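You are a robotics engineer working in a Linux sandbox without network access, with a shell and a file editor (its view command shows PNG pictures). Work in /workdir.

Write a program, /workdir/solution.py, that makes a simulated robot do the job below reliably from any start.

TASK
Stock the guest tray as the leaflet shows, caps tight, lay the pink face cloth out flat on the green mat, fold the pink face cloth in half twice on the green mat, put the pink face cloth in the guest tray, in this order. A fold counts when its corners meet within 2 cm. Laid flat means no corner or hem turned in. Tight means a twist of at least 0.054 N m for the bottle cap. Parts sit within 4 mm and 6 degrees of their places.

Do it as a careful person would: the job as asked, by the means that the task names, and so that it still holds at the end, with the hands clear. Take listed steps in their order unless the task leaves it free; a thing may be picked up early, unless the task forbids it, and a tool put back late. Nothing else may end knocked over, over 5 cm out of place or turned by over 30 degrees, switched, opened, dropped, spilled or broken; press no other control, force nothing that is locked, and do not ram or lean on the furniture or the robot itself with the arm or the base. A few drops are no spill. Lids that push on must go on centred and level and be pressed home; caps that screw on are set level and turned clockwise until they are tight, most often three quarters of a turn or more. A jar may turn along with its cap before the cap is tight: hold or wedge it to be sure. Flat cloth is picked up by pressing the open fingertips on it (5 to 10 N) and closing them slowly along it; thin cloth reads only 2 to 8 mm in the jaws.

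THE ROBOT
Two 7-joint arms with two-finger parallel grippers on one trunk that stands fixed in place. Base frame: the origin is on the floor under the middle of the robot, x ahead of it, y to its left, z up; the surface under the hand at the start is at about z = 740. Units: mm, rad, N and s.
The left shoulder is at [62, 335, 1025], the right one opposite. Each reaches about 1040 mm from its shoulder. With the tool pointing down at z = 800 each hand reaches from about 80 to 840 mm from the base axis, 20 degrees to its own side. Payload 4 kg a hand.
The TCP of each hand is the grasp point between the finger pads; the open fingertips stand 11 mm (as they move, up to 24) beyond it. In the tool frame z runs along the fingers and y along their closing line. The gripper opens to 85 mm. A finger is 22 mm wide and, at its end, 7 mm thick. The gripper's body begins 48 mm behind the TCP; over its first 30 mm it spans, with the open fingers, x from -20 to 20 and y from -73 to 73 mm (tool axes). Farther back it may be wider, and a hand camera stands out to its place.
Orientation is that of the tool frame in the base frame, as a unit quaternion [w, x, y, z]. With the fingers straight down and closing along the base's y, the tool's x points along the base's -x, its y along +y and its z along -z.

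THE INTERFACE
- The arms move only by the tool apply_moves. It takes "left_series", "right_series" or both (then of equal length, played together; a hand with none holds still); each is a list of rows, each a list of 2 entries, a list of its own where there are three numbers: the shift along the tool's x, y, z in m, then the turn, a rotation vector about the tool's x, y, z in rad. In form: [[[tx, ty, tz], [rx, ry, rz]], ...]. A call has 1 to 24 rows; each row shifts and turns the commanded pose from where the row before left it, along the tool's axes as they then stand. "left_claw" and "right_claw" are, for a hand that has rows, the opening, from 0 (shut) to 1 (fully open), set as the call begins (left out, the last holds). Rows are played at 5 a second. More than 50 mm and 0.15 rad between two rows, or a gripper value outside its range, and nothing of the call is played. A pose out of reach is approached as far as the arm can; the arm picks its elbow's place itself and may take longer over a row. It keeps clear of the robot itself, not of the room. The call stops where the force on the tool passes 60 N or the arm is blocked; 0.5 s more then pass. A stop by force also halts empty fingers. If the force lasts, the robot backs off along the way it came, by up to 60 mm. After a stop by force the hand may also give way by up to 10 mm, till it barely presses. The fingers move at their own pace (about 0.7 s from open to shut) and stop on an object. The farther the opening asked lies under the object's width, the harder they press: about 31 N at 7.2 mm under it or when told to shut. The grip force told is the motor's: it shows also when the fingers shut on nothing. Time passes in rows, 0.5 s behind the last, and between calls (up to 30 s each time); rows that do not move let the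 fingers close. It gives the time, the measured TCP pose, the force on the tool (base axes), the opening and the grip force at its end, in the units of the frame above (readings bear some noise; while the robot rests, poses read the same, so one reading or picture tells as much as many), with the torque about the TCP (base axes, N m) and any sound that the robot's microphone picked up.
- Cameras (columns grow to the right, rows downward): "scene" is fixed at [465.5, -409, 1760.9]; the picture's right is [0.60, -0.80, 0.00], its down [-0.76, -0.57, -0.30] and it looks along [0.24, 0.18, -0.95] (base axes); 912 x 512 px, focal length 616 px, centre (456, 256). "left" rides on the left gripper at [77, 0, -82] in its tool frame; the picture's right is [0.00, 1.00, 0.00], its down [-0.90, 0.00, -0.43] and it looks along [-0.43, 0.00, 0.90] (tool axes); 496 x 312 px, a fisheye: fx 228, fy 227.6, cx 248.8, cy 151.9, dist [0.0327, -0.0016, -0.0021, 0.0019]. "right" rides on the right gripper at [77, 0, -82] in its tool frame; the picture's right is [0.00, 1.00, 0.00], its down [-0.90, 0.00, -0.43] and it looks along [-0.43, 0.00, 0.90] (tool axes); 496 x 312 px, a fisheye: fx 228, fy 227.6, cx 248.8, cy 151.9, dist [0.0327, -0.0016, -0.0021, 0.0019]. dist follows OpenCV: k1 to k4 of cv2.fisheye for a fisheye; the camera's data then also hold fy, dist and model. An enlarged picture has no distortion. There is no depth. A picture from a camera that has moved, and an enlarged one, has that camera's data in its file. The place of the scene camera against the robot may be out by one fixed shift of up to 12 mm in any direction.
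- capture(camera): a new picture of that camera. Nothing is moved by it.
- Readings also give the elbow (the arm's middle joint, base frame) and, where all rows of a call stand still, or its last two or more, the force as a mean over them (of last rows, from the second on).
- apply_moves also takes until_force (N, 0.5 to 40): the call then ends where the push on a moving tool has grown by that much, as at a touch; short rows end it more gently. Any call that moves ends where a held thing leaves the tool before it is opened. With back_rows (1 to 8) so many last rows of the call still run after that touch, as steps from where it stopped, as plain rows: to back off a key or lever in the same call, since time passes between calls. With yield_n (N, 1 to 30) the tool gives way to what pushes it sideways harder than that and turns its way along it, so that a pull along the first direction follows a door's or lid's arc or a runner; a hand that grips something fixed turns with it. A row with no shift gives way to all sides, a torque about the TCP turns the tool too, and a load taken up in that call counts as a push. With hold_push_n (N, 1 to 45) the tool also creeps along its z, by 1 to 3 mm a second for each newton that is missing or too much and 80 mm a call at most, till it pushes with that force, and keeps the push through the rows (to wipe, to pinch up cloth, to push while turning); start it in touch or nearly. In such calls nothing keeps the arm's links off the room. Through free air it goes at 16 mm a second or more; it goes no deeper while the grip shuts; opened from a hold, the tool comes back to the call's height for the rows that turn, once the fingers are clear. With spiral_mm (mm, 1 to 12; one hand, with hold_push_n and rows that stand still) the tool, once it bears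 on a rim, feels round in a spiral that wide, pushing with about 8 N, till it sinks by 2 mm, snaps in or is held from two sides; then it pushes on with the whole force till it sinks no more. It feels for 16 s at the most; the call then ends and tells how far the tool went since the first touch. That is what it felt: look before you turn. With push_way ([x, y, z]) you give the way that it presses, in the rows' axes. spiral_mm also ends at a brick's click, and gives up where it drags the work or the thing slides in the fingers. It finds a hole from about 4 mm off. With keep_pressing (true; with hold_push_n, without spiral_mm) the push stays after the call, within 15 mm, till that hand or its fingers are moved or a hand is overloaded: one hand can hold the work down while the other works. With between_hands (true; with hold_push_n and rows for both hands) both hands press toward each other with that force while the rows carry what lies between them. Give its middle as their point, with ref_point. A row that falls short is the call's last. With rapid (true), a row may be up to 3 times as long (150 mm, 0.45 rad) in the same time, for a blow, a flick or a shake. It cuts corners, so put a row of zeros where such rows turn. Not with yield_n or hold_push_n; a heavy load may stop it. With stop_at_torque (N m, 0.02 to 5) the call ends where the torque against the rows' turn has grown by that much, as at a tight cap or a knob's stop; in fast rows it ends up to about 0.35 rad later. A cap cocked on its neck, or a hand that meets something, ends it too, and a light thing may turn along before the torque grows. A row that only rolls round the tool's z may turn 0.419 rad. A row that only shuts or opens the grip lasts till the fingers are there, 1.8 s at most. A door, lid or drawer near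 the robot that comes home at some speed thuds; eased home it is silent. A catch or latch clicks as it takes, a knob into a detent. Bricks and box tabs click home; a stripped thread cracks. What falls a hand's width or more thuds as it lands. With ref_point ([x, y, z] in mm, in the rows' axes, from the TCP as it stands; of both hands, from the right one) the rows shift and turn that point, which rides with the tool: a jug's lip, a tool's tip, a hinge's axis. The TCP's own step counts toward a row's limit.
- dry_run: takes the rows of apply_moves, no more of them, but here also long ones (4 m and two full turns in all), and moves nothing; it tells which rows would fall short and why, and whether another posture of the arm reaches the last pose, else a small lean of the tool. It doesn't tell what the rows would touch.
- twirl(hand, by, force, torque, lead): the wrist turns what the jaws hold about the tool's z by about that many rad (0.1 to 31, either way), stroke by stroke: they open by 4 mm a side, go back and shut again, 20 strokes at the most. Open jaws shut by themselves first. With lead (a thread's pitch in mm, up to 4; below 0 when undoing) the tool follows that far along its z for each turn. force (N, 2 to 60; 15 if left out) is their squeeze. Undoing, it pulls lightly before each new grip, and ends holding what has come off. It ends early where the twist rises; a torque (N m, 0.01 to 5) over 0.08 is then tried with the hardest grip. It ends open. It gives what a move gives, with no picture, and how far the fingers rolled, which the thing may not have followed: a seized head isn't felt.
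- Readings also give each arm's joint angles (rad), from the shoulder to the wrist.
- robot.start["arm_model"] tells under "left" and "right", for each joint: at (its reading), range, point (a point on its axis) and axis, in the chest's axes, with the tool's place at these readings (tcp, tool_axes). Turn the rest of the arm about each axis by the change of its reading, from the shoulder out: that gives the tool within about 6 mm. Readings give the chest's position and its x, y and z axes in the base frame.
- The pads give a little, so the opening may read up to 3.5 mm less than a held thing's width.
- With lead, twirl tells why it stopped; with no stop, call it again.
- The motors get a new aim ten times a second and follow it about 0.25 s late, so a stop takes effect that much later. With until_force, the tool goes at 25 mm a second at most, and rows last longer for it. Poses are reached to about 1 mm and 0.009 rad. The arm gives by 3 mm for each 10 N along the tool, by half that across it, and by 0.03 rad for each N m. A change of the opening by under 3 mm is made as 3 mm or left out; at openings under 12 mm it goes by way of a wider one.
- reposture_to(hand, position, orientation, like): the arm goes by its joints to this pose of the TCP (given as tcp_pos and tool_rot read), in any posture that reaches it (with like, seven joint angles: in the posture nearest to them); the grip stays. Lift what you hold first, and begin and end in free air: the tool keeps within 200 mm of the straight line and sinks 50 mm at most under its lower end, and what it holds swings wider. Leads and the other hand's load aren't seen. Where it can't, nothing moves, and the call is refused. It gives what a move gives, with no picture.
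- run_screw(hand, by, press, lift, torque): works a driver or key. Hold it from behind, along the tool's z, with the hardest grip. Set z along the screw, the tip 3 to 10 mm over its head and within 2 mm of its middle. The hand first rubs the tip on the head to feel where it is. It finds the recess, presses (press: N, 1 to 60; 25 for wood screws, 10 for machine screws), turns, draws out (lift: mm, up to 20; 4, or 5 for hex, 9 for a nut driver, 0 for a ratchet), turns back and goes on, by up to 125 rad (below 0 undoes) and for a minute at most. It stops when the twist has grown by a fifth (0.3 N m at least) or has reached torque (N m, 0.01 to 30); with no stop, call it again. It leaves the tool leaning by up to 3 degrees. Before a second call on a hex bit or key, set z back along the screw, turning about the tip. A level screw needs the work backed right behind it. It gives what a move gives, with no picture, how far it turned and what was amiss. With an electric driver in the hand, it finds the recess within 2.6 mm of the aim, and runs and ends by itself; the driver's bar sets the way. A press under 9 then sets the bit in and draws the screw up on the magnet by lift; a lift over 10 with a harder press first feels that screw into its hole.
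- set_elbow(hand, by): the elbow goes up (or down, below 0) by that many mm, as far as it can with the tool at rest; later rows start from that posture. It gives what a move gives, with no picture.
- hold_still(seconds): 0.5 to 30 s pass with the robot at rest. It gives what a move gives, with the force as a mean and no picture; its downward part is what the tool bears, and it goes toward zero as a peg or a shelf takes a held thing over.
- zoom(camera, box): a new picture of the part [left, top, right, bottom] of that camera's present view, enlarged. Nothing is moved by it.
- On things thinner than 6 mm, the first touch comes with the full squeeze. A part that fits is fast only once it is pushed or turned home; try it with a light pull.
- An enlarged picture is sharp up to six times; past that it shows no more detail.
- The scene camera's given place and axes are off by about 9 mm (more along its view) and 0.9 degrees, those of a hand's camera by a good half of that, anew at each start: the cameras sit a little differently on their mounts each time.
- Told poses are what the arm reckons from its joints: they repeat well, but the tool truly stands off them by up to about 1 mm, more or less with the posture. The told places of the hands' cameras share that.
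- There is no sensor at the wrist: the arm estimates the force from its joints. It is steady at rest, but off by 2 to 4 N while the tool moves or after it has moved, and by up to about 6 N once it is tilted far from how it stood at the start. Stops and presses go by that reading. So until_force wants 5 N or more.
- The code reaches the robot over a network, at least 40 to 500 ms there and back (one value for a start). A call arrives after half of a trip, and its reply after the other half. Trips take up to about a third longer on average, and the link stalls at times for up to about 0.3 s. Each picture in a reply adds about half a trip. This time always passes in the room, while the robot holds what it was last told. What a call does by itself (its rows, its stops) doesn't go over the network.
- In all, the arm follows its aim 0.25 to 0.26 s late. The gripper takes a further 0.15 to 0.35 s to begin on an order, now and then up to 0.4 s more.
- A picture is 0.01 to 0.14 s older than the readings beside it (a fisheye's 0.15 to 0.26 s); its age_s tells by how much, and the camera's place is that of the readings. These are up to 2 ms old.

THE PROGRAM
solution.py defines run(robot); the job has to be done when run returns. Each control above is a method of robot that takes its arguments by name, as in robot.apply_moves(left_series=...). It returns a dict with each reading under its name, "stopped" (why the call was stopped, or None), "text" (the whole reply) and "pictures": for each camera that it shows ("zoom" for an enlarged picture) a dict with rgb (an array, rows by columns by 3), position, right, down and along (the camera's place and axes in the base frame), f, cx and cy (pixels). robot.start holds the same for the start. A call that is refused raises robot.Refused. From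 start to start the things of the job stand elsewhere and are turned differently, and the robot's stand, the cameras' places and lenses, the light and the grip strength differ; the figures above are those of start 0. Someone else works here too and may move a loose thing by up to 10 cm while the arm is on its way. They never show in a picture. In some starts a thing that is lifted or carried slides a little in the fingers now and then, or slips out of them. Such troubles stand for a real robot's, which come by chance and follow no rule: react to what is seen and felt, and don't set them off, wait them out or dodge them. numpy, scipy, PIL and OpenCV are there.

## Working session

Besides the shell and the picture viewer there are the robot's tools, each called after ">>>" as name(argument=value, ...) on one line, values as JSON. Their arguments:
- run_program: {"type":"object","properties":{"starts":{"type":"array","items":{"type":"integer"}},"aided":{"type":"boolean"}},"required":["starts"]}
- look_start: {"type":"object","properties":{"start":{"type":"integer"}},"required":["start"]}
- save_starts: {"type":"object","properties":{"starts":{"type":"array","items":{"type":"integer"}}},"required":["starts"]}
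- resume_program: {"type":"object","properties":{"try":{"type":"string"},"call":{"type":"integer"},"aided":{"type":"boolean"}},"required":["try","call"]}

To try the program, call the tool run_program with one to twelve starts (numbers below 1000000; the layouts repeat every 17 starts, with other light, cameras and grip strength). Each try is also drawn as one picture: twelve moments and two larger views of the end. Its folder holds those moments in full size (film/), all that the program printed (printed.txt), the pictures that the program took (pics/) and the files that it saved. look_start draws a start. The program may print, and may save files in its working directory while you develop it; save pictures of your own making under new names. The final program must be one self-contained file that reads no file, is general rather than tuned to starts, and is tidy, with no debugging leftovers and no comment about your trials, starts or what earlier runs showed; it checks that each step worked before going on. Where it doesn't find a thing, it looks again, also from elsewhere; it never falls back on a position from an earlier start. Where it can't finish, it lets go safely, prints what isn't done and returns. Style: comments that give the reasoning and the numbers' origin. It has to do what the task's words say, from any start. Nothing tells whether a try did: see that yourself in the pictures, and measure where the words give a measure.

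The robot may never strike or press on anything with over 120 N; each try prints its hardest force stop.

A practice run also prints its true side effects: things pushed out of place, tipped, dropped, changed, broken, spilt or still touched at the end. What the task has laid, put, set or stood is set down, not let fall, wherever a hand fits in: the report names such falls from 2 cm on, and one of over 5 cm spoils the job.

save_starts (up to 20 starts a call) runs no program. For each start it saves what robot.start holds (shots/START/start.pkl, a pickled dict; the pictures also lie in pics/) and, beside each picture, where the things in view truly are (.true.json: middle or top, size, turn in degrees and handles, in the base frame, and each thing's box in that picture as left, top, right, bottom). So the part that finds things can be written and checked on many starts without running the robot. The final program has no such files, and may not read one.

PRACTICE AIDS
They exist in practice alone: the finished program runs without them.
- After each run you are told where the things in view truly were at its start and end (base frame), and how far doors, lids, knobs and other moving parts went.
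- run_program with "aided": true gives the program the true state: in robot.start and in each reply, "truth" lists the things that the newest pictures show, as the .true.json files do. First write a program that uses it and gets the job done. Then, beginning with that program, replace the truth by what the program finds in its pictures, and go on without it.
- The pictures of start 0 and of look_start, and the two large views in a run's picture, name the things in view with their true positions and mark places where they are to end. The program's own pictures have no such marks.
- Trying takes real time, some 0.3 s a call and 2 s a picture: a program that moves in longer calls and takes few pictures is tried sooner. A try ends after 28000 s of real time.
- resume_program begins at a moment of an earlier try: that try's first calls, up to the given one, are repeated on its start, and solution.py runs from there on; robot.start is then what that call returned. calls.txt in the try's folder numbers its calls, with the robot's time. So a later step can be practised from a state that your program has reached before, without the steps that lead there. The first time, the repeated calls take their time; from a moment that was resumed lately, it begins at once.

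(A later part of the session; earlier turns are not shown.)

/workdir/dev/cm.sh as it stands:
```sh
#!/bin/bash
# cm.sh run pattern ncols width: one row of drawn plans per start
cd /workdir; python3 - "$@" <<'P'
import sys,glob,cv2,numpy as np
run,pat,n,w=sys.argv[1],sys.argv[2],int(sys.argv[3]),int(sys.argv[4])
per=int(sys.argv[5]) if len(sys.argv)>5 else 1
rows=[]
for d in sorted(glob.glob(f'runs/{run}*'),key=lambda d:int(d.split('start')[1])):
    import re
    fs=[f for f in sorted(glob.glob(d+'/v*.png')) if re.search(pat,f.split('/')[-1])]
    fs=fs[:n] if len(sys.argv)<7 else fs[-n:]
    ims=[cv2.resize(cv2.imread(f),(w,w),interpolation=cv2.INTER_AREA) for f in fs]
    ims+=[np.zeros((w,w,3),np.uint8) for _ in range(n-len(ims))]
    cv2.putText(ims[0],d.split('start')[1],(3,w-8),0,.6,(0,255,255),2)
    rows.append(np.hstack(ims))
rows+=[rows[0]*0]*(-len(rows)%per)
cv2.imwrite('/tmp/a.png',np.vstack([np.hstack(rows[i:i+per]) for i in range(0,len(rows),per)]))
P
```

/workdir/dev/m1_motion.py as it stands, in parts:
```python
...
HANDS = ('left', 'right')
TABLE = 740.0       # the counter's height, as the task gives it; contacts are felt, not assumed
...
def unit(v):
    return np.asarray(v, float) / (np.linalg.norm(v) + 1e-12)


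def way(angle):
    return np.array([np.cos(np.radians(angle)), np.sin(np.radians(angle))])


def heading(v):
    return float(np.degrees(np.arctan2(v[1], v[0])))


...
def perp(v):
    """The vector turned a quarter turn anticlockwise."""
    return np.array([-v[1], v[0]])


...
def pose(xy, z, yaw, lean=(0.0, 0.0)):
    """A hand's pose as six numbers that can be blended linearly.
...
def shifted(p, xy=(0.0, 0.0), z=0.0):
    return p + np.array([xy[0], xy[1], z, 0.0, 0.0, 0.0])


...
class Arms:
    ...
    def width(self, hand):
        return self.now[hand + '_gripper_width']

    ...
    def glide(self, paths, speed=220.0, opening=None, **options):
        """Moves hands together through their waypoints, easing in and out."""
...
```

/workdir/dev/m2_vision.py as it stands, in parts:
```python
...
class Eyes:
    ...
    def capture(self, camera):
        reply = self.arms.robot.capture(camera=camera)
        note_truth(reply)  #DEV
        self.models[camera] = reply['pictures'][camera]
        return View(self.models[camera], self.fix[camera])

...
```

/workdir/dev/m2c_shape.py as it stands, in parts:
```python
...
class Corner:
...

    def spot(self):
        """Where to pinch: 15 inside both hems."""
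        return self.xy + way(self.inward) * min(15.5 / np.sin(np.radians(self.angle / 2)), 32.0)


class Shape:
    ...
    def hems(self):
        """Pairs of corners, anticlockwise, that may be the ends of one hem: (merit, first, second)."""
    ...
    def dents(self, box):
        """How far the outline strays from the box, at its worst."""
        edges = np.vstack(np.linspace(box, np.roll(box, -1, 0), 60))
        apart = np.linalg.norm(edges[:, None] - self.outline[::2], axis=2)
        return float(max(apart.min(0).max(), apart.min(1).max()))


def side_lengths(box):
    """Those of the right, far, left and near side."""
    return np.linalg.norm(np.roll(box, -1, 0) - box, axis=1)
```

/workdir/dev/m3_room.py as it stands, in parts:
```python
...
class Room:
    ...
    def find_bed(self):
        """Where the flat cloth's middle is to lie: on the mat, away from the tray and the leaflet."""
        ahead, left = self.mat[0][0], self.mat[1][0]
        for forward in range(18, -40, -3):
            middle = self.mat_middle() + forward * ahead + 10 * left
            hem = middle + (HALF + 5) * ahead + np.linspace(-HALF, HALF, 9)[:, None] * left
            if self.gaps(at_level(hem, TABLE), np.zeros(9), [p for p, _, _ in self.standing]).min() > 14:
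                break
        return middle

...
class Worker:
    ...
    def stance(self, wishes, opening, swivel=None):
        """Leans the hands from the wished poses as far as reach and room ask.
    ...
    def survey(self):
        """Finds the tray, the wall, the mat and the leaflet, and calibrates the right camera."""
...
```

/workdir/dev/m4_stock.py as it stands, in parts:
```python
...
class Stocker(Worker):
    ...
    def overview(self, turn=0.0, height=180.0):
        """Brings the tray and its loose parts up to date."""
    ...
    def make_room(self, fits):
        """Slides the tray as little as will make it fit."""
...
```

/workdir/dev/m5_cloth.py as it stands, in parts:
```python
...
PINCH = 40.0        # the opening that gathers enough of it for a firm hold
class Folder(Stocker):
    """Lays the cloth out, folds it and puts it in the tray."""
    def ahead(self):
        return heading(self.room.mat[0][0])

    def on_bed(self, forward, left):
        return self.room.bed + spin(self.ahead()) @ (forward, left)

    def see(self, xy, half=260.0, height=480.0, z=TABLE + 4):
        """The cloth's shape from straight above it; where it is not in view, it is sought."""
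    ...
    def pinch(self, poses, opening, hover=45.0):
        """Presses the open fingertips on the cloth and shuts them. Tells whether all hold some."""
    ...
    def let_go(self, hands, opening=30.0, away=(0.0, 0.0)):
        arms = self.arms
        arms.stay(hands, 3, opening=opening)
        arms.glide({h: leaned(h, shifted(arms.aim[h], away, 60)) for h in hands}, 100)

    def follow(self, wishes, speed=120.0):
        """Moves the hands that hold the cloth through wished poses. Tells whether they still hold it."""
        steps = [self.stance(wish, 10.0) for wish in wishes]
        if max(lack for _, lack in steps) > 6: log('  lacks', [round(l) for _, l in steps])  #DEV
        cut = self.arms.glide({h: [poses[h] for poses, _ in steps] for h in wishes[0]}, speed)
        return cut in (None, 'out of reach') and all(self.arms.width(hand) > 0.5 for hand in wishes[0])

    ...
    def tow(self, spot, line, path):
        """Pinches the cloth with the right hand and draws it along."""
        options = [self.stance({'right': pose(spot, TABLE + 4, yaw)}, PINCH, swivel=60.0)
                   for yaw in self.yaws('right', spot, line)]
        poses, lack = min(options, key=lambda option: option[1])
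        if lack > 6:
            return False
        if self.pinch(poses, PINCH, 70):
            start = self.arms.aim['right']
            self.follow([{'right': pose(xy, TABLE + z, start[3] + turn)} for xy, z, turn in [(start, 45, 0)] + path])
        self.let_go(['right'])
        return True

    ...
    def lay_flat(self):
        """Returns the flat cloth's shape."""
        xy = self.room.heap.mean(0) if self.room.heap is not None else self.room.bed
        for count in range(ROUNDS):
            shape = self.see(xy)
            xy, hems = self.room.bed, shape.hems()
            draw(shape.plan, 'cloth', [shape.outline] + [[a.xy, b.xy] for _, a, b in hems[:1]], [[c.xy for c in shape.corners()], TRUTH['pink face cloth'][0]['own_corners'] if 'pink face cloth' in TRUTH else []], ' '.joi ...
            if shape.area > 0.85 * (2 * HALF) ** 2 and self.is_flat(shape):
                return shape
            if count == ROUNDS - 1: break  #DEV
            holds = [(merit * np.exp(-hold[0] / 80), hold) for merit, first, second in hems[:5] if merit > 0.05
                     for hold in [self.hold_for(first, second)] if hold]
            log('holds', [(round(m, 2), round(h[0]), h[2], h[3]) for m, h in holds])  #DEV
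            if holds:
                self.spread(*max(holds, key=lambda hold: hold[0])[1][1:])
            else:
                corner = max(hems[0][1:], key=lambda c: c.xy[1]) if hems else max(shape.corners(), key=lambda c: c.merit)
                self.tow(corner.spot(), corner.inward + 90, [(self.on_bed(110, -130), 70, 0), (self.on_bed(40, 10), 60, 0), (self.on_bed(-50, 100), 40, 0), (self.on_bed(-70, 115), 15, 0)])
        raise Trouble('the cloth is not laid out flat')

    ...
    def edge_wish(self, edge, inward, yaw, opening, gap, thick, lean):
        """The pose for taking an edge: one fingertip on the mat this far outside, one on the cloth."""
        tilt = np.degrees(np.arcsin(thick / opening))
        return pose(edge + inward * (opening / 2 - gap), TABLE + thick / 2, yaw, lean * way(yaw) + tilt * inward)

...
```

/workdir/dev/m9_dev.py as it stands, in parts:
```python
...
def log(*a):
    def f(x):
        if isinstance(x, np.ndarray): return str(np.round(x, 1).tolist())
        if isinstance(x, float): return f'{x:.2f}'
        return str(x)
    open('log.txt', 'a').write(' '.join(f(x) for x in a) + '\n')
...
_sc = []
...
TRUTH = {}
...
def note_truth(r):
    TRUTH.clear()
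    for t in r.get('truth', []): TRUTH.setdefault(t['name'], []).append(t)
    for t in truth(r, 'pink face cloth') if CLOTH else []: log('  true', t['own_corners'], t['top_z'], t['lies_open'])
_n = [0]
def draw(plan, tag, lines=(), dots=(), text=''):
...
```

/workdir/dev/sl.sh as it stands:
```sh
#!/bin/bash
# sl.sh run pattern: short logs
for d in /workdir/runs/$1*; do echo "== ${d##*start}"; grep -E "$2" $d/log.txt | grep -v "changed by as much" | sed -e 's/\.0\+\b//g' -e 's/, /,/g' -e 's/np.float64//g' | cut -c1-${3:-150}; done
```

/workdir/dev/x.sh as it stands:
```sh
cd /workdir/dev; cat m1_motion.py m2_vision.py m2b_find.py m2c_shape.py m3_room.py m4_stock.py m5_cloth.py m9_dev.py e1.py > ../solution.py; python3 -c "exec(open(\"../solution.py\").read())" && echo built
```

View /tmp/a.png

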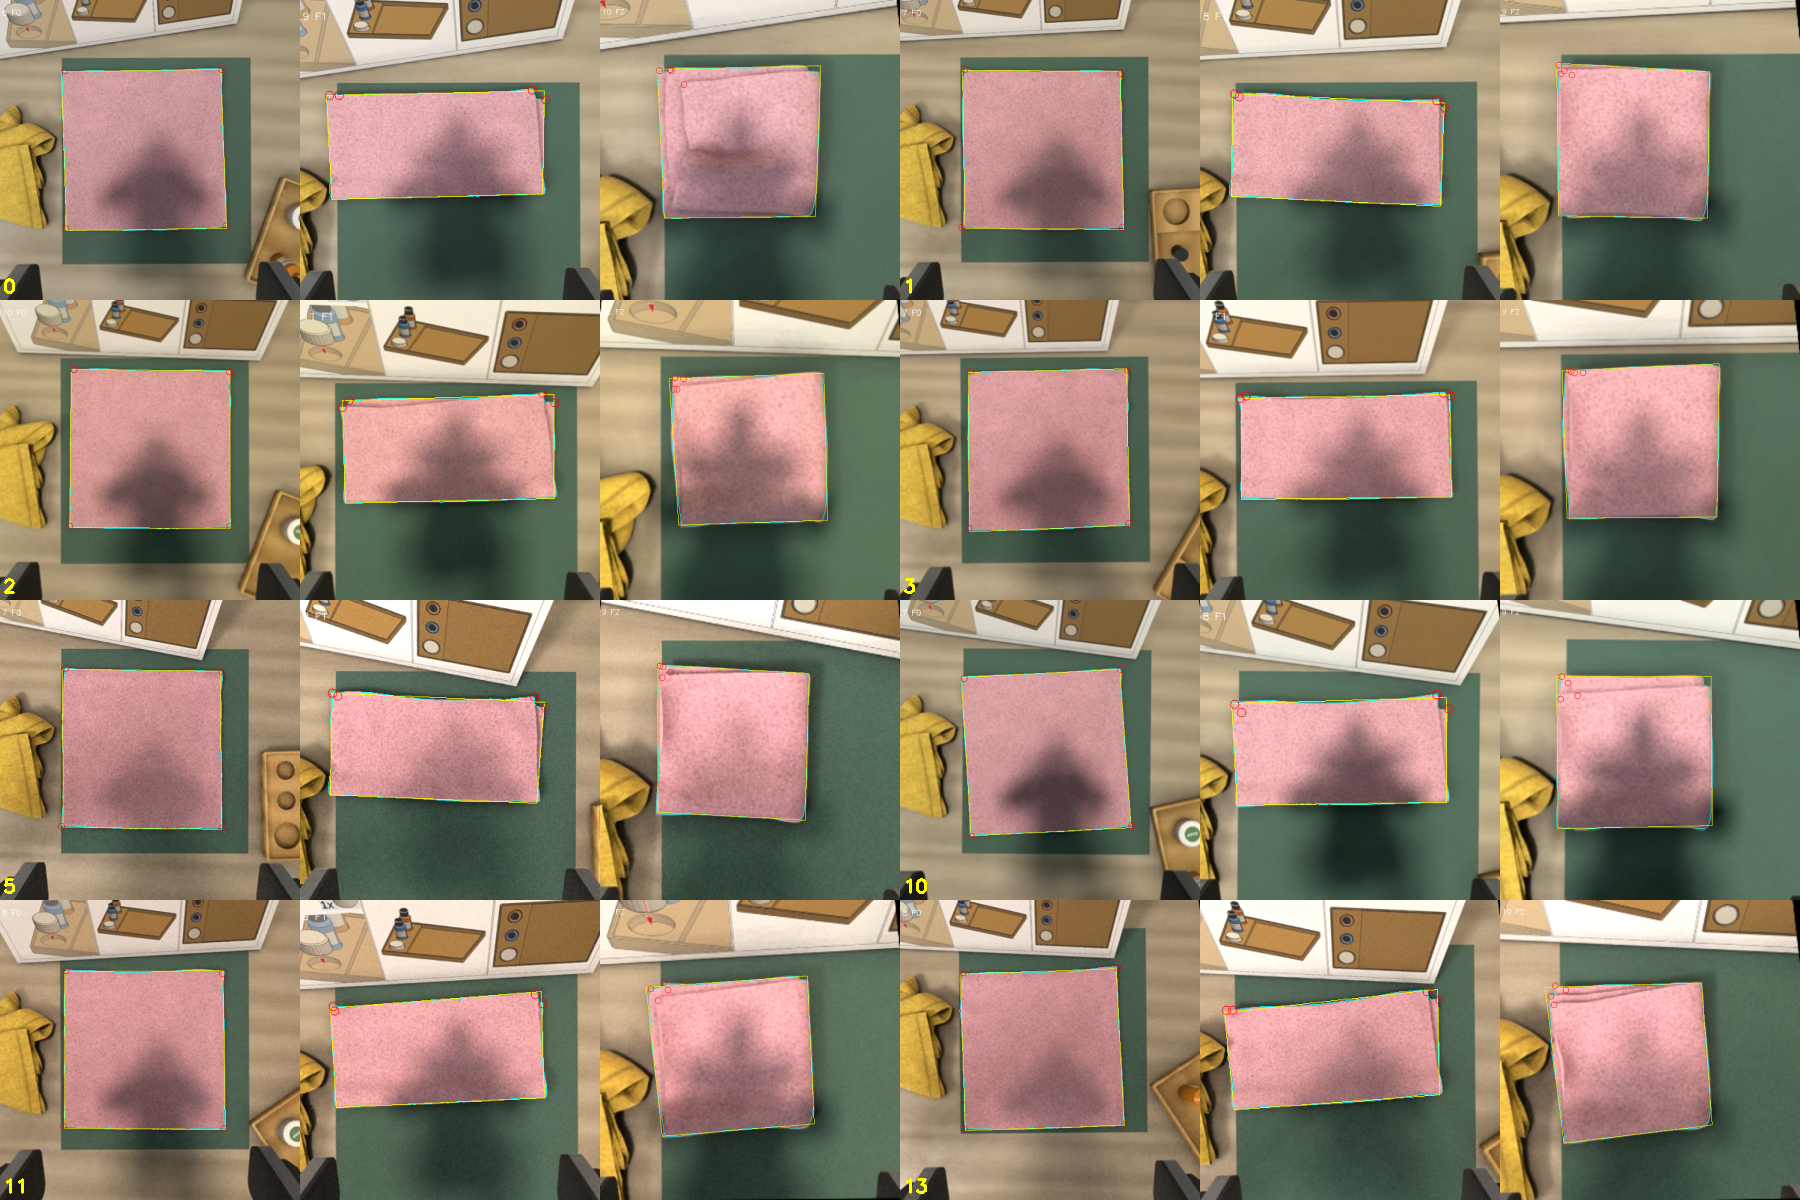

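```bash
cd /workdir; nproc; bash dev/sl.sh 028_start2 'holds|pinch|taut|flat|lacks|!' 150 | grep -v "row 1'" ;  bash dev/cm.sh 028_start2 cloth 6 300; cp /tmp/a.png /tmp/b.png; bash dev/cm.sh 028_start0 cloth 6 300; python3 -c "
import cv2,numpy as np
cv2.imwrite('/tmp/a.png',np.vstack([cv2.imread('/tmp/b.png'),cv2.imread('/tmp/a.png')]))"; bash dev/sl.sh 028 'pinch' 150 | awk '/==/{printf "\n%s ",$2;next}{print $0}' | grep -A1 '^[0-9]' | cut -c1-80 | grep -v '^--'
```

```text
2
== 2
holds []
 pinch [('r',2.9,[746,-133,3,3])]
  lacks [0,0,0,8,10]
holds [((0.25),53,180,(0,0)),((0.19),21,0,(0,0)),((0.08),8,0,(0,0))]
 pinch [('l',6.8,[746,-65,6,-11]),('r',4.3,[744,140,-4,4])]
 taut 293.36 [1.2,-3.9,0.2] [0.7,2.2,-1.4]
holds [((0.48),10,0,(0,0)),((0.03),69,180,(0,0))]
 pinch [('l',6.1,[748,-39,9,-8]),('r',5,[745,119,-6,10])]
 taut 252.93 [0.8,-3.3,-0.5] [0.7,1.6,-0.6]
holds [((0.21),96,180,(0,1)),((0.25),64,180,(0,0)),((0.14),50,0,(0,0)),((0.05),6,0,(0,0))]
 pinch [('l',4,[745,-99,-2,-21]),('r',5.8,[745,75,4,12])]
 taut 210.78 [1.8,-3.1,-0.3] [1,1.1,-1.5]
 flat? [270.7,279.1,272.2,272.4] 5.23 0.98 -9.07
holds [((0.43),65,0,(1,0)),((0.55),45,180,(0,0)),((0.83),11,0,(0,0)),((0.57),39,0,(0,0)),((0.05),47,0,(0,0))]
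 pinch [('l',4,[748,-82,5,-31]),('r',4.7,[745,85,1,12])]
 taut 223.36 [0.3,-1.1,-1.3] [0.3,0.5,0]
 flat? [273,275.1,275.5,278.1] 3.59 0.99 17.19
 pinch [('l',3.2,[744,-90,8,-15]),('r',3.6,[744,90,9,15])]
 pinch [('r',6.1,[747,-0,10,13])]
0  pinch [('r',2.4,[747,145,19,-13])]
 pinch [('r',4.8,[747,145,20,-14])]
1  pinch [('r',4,[747,-39,16,-13])]
 pinch [('l',4.3,[744,-20,10,-4]),('r',4,[745,153,11,-5])]
10  pinch [('r',6.3,[746,-29,19,-10])]
 pinch [('l',2.8,[745,-17,12,-4]),('r',4.5,[744,152,9,-5])]
11  pinch [('r',2.9,[748,-18,30,-10])]
 pinch [('l',5.5,[746,-33,10,-7]),('r',4.1,[744,145,9,-6])]
13  pinch [('r',4.8,[746,-39,16,-13])]
 pinch [('l',5.2,[746,-15,12,-4]),('r',4.3,[744,142,-9,7])]
2  pinch [('r',2.9,[746,-133,3,3])]
 pinch [('l',6.8,[746,-65,6,-11]),('r',4.3,[744,140,-4,4])]
3  pinch [('r',1.8,[748,5,0,0])]
 pinch [('l',3.8,[745,-82,2,-12]),('r',4.5,[744,82,2,12])]
5  pinch [('r',7.2,[746,-38,12,-9])]
 pinch [('l',4,[745,-24,11,-5]),('r',4,[744,147,5,-4])]
```

View /tmp/a.png

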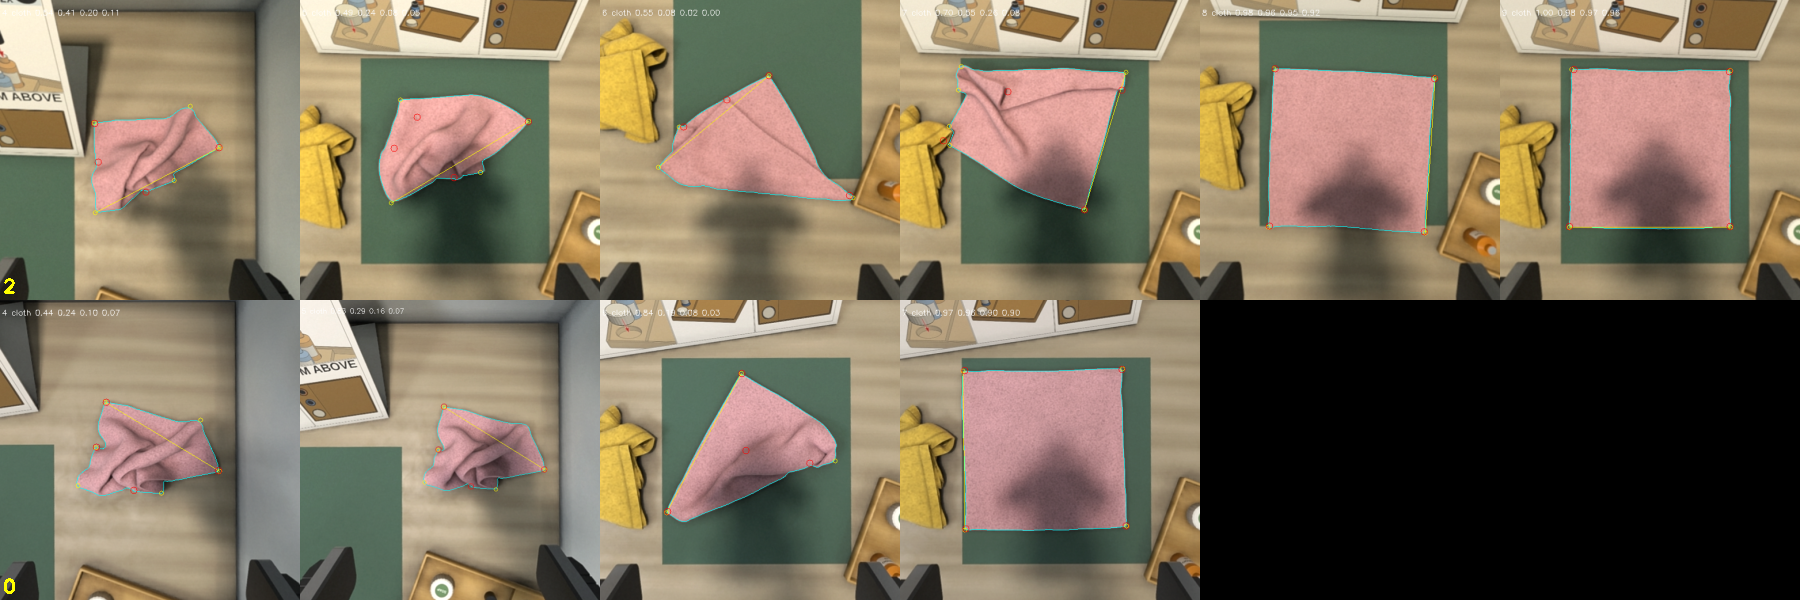

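```bash
cd /workdir/dev; ls ../runs/028_start2/pics | tail -4; python3 - <<'E'
s=open('m5_cloth.py').read()
s=s.replace('''        options = [self.stance({'right': pose(spot, TABLE + 4, yaw)}, PINCH, swivel=60.0)''','''        options = [self.stance({'right': pose(spot, TABLE + 4, yaw)}, 46.0, swivel=60.0)''')
s=s.replace("if self.pinch(poses, PINCH, 70):","if self.pinch(poses, 46.0, 70):")
s=s.replace("self.tow(corner.spot(), corner.inward + 90, [(self.on_bed(110, -130), 70, 0), (self.on_bed(40, 10), 60, 0), (self.on_bed(-50, 100), 40, 0), (self.on_bed(-70, 115), 15, 0)])",
"self.tow(corner.spot(20.0), corner.inward + 90, [(self.on_bed(110, -130), 70, 0), (self.on_bed(40, 0), 60, 0), (self.on_bed(-50, 85), 40, 0), (self.on_bed(-70, 100), 15, 0)])")
s=s.replace("            if shape.area > 0.85","            keep(shape)  #DEV\n            if shape.area > 0.85")
open('m5_cloth.py','w').write(s)
s=open('m2c_shape.py').read()
s=s.replace('''    def spot(self):
        """Where to pinch: 15 inside both hems."""
        return self.xy + way(self.inward) * min(15.5 / np.sin(np.radians(self.angle / 2)), 32.0)''','''    def spot(self, inside=15.5):
        """Where to pinch: this far inside both hems."""
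        return self.xy + way(self.inward) * inside * min(1 / np.sin(np.radians(self.angle / 2)), 2.0)''')
open('m2c_shape.py','w').write(s)
s=open('m3_room.py').read()
s=s.replace("forward * ahead + 10 * left","forward * ahead + 3 * left")
open('m3_room.py','w').write(s)
s=open('m9_dev.py').read()
s+='''def true_corners():
    return np.array(TRUTH['pink face cloth'][0]['own_corners']) if 'pink face cloth' in TRUTH else np.zeros((4, 3))
def keep(shape, tag='k'):
    import pickle
    pickle.dump((dict(shape.plan.view.picture), shape.plan.view.place, shape.plan.view.axes, shape.plan.origin, shape.plan.rgb.shape, shape.plan.z, true_corners()), open(f'{tag}{_n[0]:03d}.pkl', 'wb'))
def spy(w):
    if 'truth' not in w.arms.now and 'truth' not in w.arms.robot.start: return np.zeros((4, 3))
    if not _sc: _sc.append(w.arms.robot.capture(camera='scene')['pictures']['scene'])
    c = _sc[0]
    d = np.array((*w.room.bed, 760), float) - c['position']; z = d @ c['along']
    u = c['cx'] + c['f'] * (d @ c['right']) / z; v = c['cy'] + c['f'] * (d @ c['down']) / z; k = c['f'] * 230 / z
    note_truth(w.arms.robot.zoom(camera='scene', box=[int(max(0, u - k)), int(max(0, v - k * .9)), int(min(912, u + k)), int(min(512, v + k * .9))]))
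    return true_corners()
'''
open('m9_dev.py','w').write(s)
E
cat > e1.py <<'E'
ROUNDS=7; PEEK=False; SHEAR=8
def fold_x(self, box, W, gap, thick, lean):
    arms = self.arms
    ends = {'left': (box[3], box[2], -1), 'right': (box[0], box[1], 1)}
    across = unit(box[3] - box[0]); fw=perp(-across)
    c0=true_corners()[:,:2]; idx=[int(np.argmin(np.linalg.norm(c0-b,axis=1))) for b in box]
    F=np.column_stack([fw,across])
    wishes = {hand: self.edge_wish(near + 16 * side * across, fw, heading(side * across), W, gap, thick, lean)
              for hand, (near, _, side) in ends.items()}
    poses, lack = self.stance(wishes, W, swivel=10.0)
    if not self.pinch(poses, W): return self.let_go(HANDS)
    first = {hand: arms.aim[hand].copy() for hand in HANDS}
    def st(tag,tips=True):
        c=spy(self)[idx]; r=lambda v: np.round(v@F).astype(int).tolist()
        log('X',tag,'far L',r(c[2,:2]-c0[idx[2]]),'R',r(c[1,:2]-c0[idx[1]]),'| held-tip L',r(c[3,:2]-tip['left'][:2]),int(c[3,2]-tip['left'][2]),'R',r(c[0,:2]-tip['right'][:2]),int(c[0,2]-tip['right'][2]),arms.width('left'),arms.width('right'))
        return c
    tip=dict(arms.aim); log('X var',W,gap,thick,lean,side_lengths(box)); st('pinch')
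    arms.glide({h: shifted(p, 8 * fw, 25) for h, p in first.items()}, 60)
    travel = {hand: far - near - (W/2-gap + (W-gap)) * unit(far - near) + (3-2*side) * across for hand, (near, far, side) in ends.items()}
    path=[{h: pose(p[:2] + share * travel[h], TABLE + z, p[3], p[4:]) for h, p in first.items()}
                 for share, z in ((0.2, 70), (0.52, 100), (0.82, 65), (0.96, 30), (1, 16))]
    self.follow(path[:2]); tip=dict(arms.aim); st('mid')
    self.follow(path[2:]); tip=dict(arms.aim); st('end')
    self.let_go(HANDS); c=st('free')
    log('X err L',np.round((c[3,:2]-c[2,:2])@F),'R',np.round((c[0,:2]-c[1,:2])@F))
def show(w,shape,tag):
    box=shape.box(w.ahead())
    c=true_corners()
    draw(shape.plan,tag,[shape.outline,box],[[],c]); keep(shape,tag+'_')
    log(tag,side_lengths(box),shape.dents(box),'C',c)
    return box
def run(robot):
    w=Folder(robot); room=w.room
    w.survey()
    V=[(38,5,4,15),(30,-4,0,15),(24,4,4,15)]
    k=int(room.tray.yaw/7)%3
    try:
        w.overview()
        w.make_room(w.fits_folding)
        for i in range(3):
            box=show(w,w.lay_flat(),'F0')
            fold_x(w,box,*V[(i+k)%3])
            box=show(w,w.see(w.on_bed(70,0),200,400,TABLE+8),'F1')
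    except Trouble as e: print(e)
E
bash x.sh
```

```text
173_zoom.json
173_zoom.png
185_zoom.json
185_zoom.png
built
```

>>> run_program(starts=[4,6,7,8], aided=true)

```text
start 4: the program ran to its end; ended at 484 s after 236 calls; force stops 0; side effects: none; picture: runs/029_start4/film.png
truly, at the start (base frame, mm): guest tray middle [453.0, -431.0, 750.0], turned -165.0 degrees; little shampoo bottle middle [385.0, -496.0, 780.0], turned -165.0 degrees; little lotion bottle middle [480.0, -471.0, 780.0], turned -165.0 degrees; round soap middle [367.0, -411.0, 757.0], turned -165.0 degrees; bottle cap middle [426.0, -438.0, 753.0], turned -165.0 degrees; bottle cap middle [460.0, -377.0, 753.0], turned -165.0 degrees; pink face cloth middle [808.0, -403.0, 760.0], its own corners [[818.0, -329.0, 743.0], [752.0, -403.0, 743.0], [808.0, -546.0, 743.0], [891.0, -325.0, 744.0]], 35% lying open; green mat top [640.0, -115.0, 740.0], turned -90.0 degrees; guest tray inside top [421.0, -439.0, 745.0], turned -165.0 degrees; yellow t-shirt middle [624.0, 155.0, 763.0], its own corners (two of the hem, then the upper outer ends) [[535.0, 135.0, 742.0], [605.0, 76.0, 755.0], [679.0, 67.0, 751.0], [589.0, 256.0, 741.0]], the middle of its top edge [731.0, 122.0, 754.0], 24% lying open
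truly, at the end (base frame, mm): guest tray middle [453.0, -431.0, 750.0], turned -165.0 degrees; little shampoo bottle middle [385.0, -496.0, 780.0], turned -165.0 degrees; little lotion bottle middle [480.0, -471.0, 780.0], turned -165.0 degrees; round soap middle [367.0, -411.0, 757.0], turned -165.0 degrees; bottle cap middle [426.0, -438.0, 753.0], turned -165.0 degrees; bottle cap middle [460.0, -377.0, 753.0], turned -165.0 degrees; pink face cloth middle [694.0, -94.0, 749.0], its own corners [[780.0, 17.0, 743.0], [651.0, -141.0, 743.0], [768.0, -253.0, 748.0], [781.0, 18.0, 755.0]], 54% lying open; green mat top [640.0, -115.0, 740.0], turned -90.0 degrees; guest tray inside top [421.0, -439.0, 745.0], turned -165.0 degrees; folded blue t-shirt middle [611.0, 394.0, 770.0], turned -89.0 degrees; folded blue t-shirt middle [607.0, 387.0, 750.0], turned -91.0 degrees; yellow t-shirt middle [624.0, 155.0, 763.0], its own corners (two of the hem, then the upper outer ends) [[535.0, 135.0, 742.0], [605.0, 76.0, 755.0], [679.0, 67.0, 751.0], [589.0, 256.0, 741.0]], the middle of its top edge [731.0, 122.0, 754.0], 24% lying open; guest tray leaflet middle [916.0, -6.0, 873.0], turned -82.0 degrees
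the cloth is not laid out flat

start 6: the program ran to its end; ended at 74 s after 43 calls; force stops 0; side effects: none; picture: runs/029_start6/film.png
truly, at the start (base frame, mm): guest tray middle [454.0, -337.0, 750.0], turned 139.0 degrees; little shampoo bottle middle [362.0, -316.0, 780.0], turned 139.0 degrees; little lotion bottle middle [436.0, -382.0, 780.0], turned 139.0 degrees; round soap middle [423.0, -254.0, 757.0], turned 139.0 degrees; bottle cap middle [433.0, -318.0, 753.0], turned 139.0 degrees; bottle cap middle [502.0, -312.0, 753.0], turned 139.0 degrees; pink face cloth middle [787.0, -401.0, 762.0], its own corners [[798.0, -322.0, 744.0], [735.0, -400.0, 743.0], [794.0, -541.0, 743.0], [870.0, -330.0, 744.0]], 32% lying open; green mat top [640.0, -115.0, 740.0], turned -90.0 degrees; guest tray inside top [429.0, -314.0, 745.0], turned 139.0 degrees; yellow t-shirt middle [624.0, 155.0, 763.0], its own corners (two of the hem, then the upper outer ends) [[535.0, 135.0, 742.0], [605.0, 76.0, 755.0], [679.0, 67.0, 751.0], [589.0, 256.0, 741.0]], the middle of its top edge [731.0, 122.0, 754.0], 24% lying open
truly, at the end (base frame, mm): guest tray middle [414.0, -377.0, 750.0], turned 139.0 degrees; little shampoo bottle middle [322.0, -357.0, 780.0], turned 139.0 degrees; little lotion bottle middle [396.0, -422.0, 780.0], turned 139.0 degrees; round soap middle [383.0, -295.0, 757.0], turned 139.0 degrees; bottle cap middle [393.0, -359.0, 753.0], turned 139.0 degrees; bottle cap middle [462.0, -353.0, 753.0], turned 139.0 degrees; pink face cloth middle [787.0, -401.0, 762.0], its own corners [[798.0, -322.0, 744.0], [735.0, -400.0, 743.0], [794.0, -541.0, 743.0], [870.0, -330.0, 744.0]], 32% lying open; green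 mat top [640.0, -115.0, 740.0], turned -90.0 degrees; guest tray inside top [389.0, -355.0, 745.0], turned 139.0 degrees; folded blue t-shirt middle [611.0, 394.0, 770.0], turned -89.0 degrees; folded blue t-shirt middle [607.0, 387.0, 750.0], turned -91.0 degrees; yellow t-shirt middle [624.0, 155.0, 763.0], its own corners (two of the hem, then the upper outer ends) [[535.0, 135.0, 742.0], [605.0, 76.0, 755.0], [679.0, 67.0, 751.0], [589.0, 256.0, 741.0]], the middle of its top edge [731.0, 122.0, 754.0], 24% lying open
the right hand did not get through (out of reach)

start 7: the program ran to its end; ended at 502 s after 216 calls; force stops 0; side effects: none; picture: runs/029_start7/film.png
truly, at the start (base frame, mm): guest tray middle [532.0, -358.0, 750.0], turned 97.0 degrees; little shampoo bottle middle [477.0, -281.0, 780.0], turned 97.0 degrees; little lotion bottle middle [488.0, -379.0, 780.0], turned 97.0 degrees; round soap middle [564.0, -276.0, 757.0], turned 97.0 degrees; bottle cap middle [529.0, -330.0, 753.0], turned 97.0 degrees; bottle cap middle [584.0, -372.0, 753.0], turned 97.0 degrees; pink face cloth middle [756.0, -453.0, 760.0], its own corners [[775.0, -377.0, 747.0], [700.0, -442.0, 743.0], [732.0, -596.0, 743.0], [850.0, -390.0, 744.0]], 35% lying open; green mat top [640.0, -165.0, 740.0], turned -90.0 degrees; guest tray inside top [528.0, -325.0, 745.0], turned 97.0 degrees; yellow t-shirt middle [624.0, 104.0, 763.0], its own corners (two of the hem, then the upper outer ends) [[535.0, 85.0, 742.0], [605.0, 26.0, 755.0], [679.0, 17.0, 751.0], [589.0, 206.0, 741.0]], the middle of its top edge [731.0, 72.0, 754.0], 24% lying open
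truly, at the end (base frame, mm): guest tray middle [531.0, -476.0, 750.0], turned 96.0 degrees; little shampoo bottle middle [477.0, -397.0, 780.0], turned 96.0 degrees; little lotion bottle middle [487.0, -496.0, 780.0], turned 96.0 degrees; round soap middle [564.0, -394.0, 757.0], turned 96.0 degrees; bottle cap middle [528.0, -448.0, 753.0], turned 96.0 degrees; bottle cap middle [583.0, -491.0, 753.0], turned 96.0 degrees; pink face cloth middle [659.0, -177.0, 748.0], its own corners [[745.0, -23.0, 748.0], [747.0, -294.0, 763.0], [745.0, -298.0, 746.0], [515.0, -153.0, 743.0]], 59% lying open; green mat top [640.0, -165.0, 740.0], turned -90.0 degrees; guest tray inside top [528.0, -442.0, 745.0], turned 96.0 degrees; folded blue t-shirt middle [611.0, 344.0, 770.0], turned -89.0 degrees; folded blue t-shirt middle [607.0, 337.0, 750.0], turned -91.0 degrees; yellow t-shirt middle [624.0, 104.0, 763.0], its own corners (two of the hem, then the upper outer ends) [[535.0, 85.0, 742.0], [605.0, 26.0, 755.0], [679.0, 17.0, 751.0], [589.0, 206.0, 741.0]], the middle of its top edge [731.0, 72.0, 754.0], 24% lying open; guest tray leaflet middle [876.0, -81.0, 873.0], turned -93.0 degrees
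the cloth is not laid out flat

start 8: the program ran to its end; ended at 511 s after 246 calls; force stops 0; side effects: none; picture: runs/029_start8/film.png
truly, at the start (base frame, mm): guest tray middle [483.0, -411.0, 750.0], turned -170.0 degrees; little shampoo bottle middle [409.0, -470.0, 780.0], turned -170.0 degrees; little lotion bottle middle [507.0, -453.0, 780.0], turned -170.0 degrees; round soap middle [399.0, -383.0, 757.0], turned -170.0 degrees; bottle cap middle [456.0, -415.0, 753.0], turned -170.0 degrees; bottle cap middle [495.0, -358.0, 753.0], turned -170.0 degrees; pink face cloth middle [725.0, -435.0, 761.0], its own corners [[733.0, -355.0, 743.0], [670.0, -432.0, 743.0], [713.0, -575.0, 743.0], [801.0, -370.0, 744.0]], 34% lying open; green mat top [640.0, -115.0, 740.0], turned -90.0 degrees; guest tray inside top [450.0, -416.0, 745.0], turned -170.0 degrees; yellow t-shirt middle [624.0, 155.0, 763.0], its own corners (two of the hem, then the upper outer ends) [[535.0, 135.0, 742.0], [605.0, 76.0, 755.0], [679.0, 67.0, 751.0], [589.0, 256.0, 741.0]], the middle of its top edge [731.0, 122.0, 754.0], 24% lying open
truly, at the end (base frame, mm): guest tray middle [483.0, -411.0, 750.0], turned -170.0 degrees; little shampoo bottle middle [409.0, -470.0, 780.0], turned -170.0 degrees; little lotion bottle middle [507.0, -453.0, 780.0], turned -170.0 degrees; round soap middle [399.0, -383.0, 757.0], turned -170.0 degrees; bottle cap middle [456.0, -415.0, 753.0], turned -170.0 degrees; bottle cap middle [495.0, -358.0, 753.0], turned -170.0 degrees; pink face cloth middle [704.0, -100.0, 748.0], its own corners [[778.0, 18.0, 748.0], [559.0, -140.0, 743.0], [797.0, -248.0, 751.0], [790.0, 23.0, 758.0]], 63% lying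 open; green mat top [640.0, -115.0, 740.0], turned -90.0 degrees; guest tray inside top [450.0, -416.0, 745.0], turned -170.0 degrees; folded blue t-shirt middle [611.0, 394.0, 770.0], turned -89.0 degrees; folded blue t-shirt middle [607.0, 387.0, 750.0], turned -91.0 degrees; yellow t-shirt middle [624.0, 155.0, 763.0], its own corners (two of the hem, then the upper outer ends) [[535.0, 135.0, 742.0], [605.0, 76.0, 755.0], [679.0, 67.0, 751.0], [589.0, 256.0, 741.0]], the middle of its top edge [731.0, 122.0, 754.0], 24% lying open; guest tray leaflet middle [920.0, -34.0, 873.0], turned -86.0 degrees
the cloth is not laid out flat
```

```bash
cd /workdir; bash dev/sl.sh 029 '^X|left the' 170;  bash dev/cm.sh 029 'cloth' 9 220
```

```text
== 4
X var 38 5 4 15 [275.7,276.9,274.7,276]
X pinch far L [-11,2] R [-8,-1] | held-tip L [-7,22] 0 R [-12,-21] -1 4.80 4.80
X mid far L [-11,2] R [-8,-1] | held-tip L [-4,22] 0 R [-11,-19] -6 4.40 4.80
X end far L [-5,0] R [-8,-2] | held-tip L [-4,22] 0 R [-13,-19] -3 4.40 4.80
X free far L [-6,0] R [-8,-3] | held-tip L [27,19] 0 R [27,-30] 5 30.30 30
X err L [2,-3] R [5,2]
X var 30 -4 0 15 [273.2,275.7,275.8,279.5]
X pinch far L [-2,0] R [-7,-3] | held-tip L [-13,19] -4 R [-3,-28] 0 5.20 4.10
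X mid far L [-2,0] R [-7,-3] | held-tip L [-8,23] -11 R [-1,-28] -1 4.40 3.70
X end far L [1,-1] R [-6,-3] | held-tip L [-11,20] -3 R [-2,-28] -1 4.40 3.70
X free far L [0,-1] R [-7,-3] | held-tip L [28,22] 0 R [33,-27] -2 30.30 29.60
X err L [-1,3] R [6,5]
== 6
== 7
X var 30 -4 0 15 [271.3,274,268.3,275.1]
X pinch far L [-12,4] R [0,0] | held-tip L [-4,28] -3 R [-10,-23] -2 4.10 4.40
X mid far L [-12,4] R [0,0] | held-tip L [-4,27] -8 R [-8,-25] -5 3.60 4.40
X end far L [-8,3] R [0,0] | held-tip L [-5,26] -7 R [-10,-22] -3 3.60 4.40
X free far L [-15,5] R [2,2] | held-tip L [33,30] -7 R [33,-22] 0 29.60 30.40
X err L [15,-0] R [-2,3]
== 8
X var 38 5 4 15 [276.8,275.7,276,276.6]
X pinch far L [-12,1] R [-7,-4] | held-tip L [-4,21] 0 R [-10,-20] -2 4.50 3.90
X mid far L [-11,1] R [-7,-4] | held-tip L [-3,21] -1 R [-11,-20] -6 3.90 3.90
X end far L [-5,0] R [-7,-4] | held-tip L [-4,21] 0 R [-10,-19] -4 3.90 3.90
X free far L [-4,0] R [-5,-4] | held-tip L [28,24] -2 R [28,-27] 2 30 30
X err L [3,4] R [6,7]
X var 30 -4 0 15 [277.3,276.6,275.9,278.6]
X pinch far L [-2,-2] R [-12,-5] | held-tip L [-7,27] -3 R [-6,-26] -2 4.50 4.50
X mid far L [-2,-2] R [-12,-5] | held-tip L [-8,27] -5 R [-2,-25] -4 4.50 3.90
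X end far L [-1,-1] R [-5,-2] | held-tip L [-10,26] -4 R [-3,-25] -4 4.50 3.90
X free far L [-2,-3] R [-4,-4] | held-tip L [27,23] 2 R [52,-23] -9 30.30 30
X err L [-2,1] R [22,7]
```

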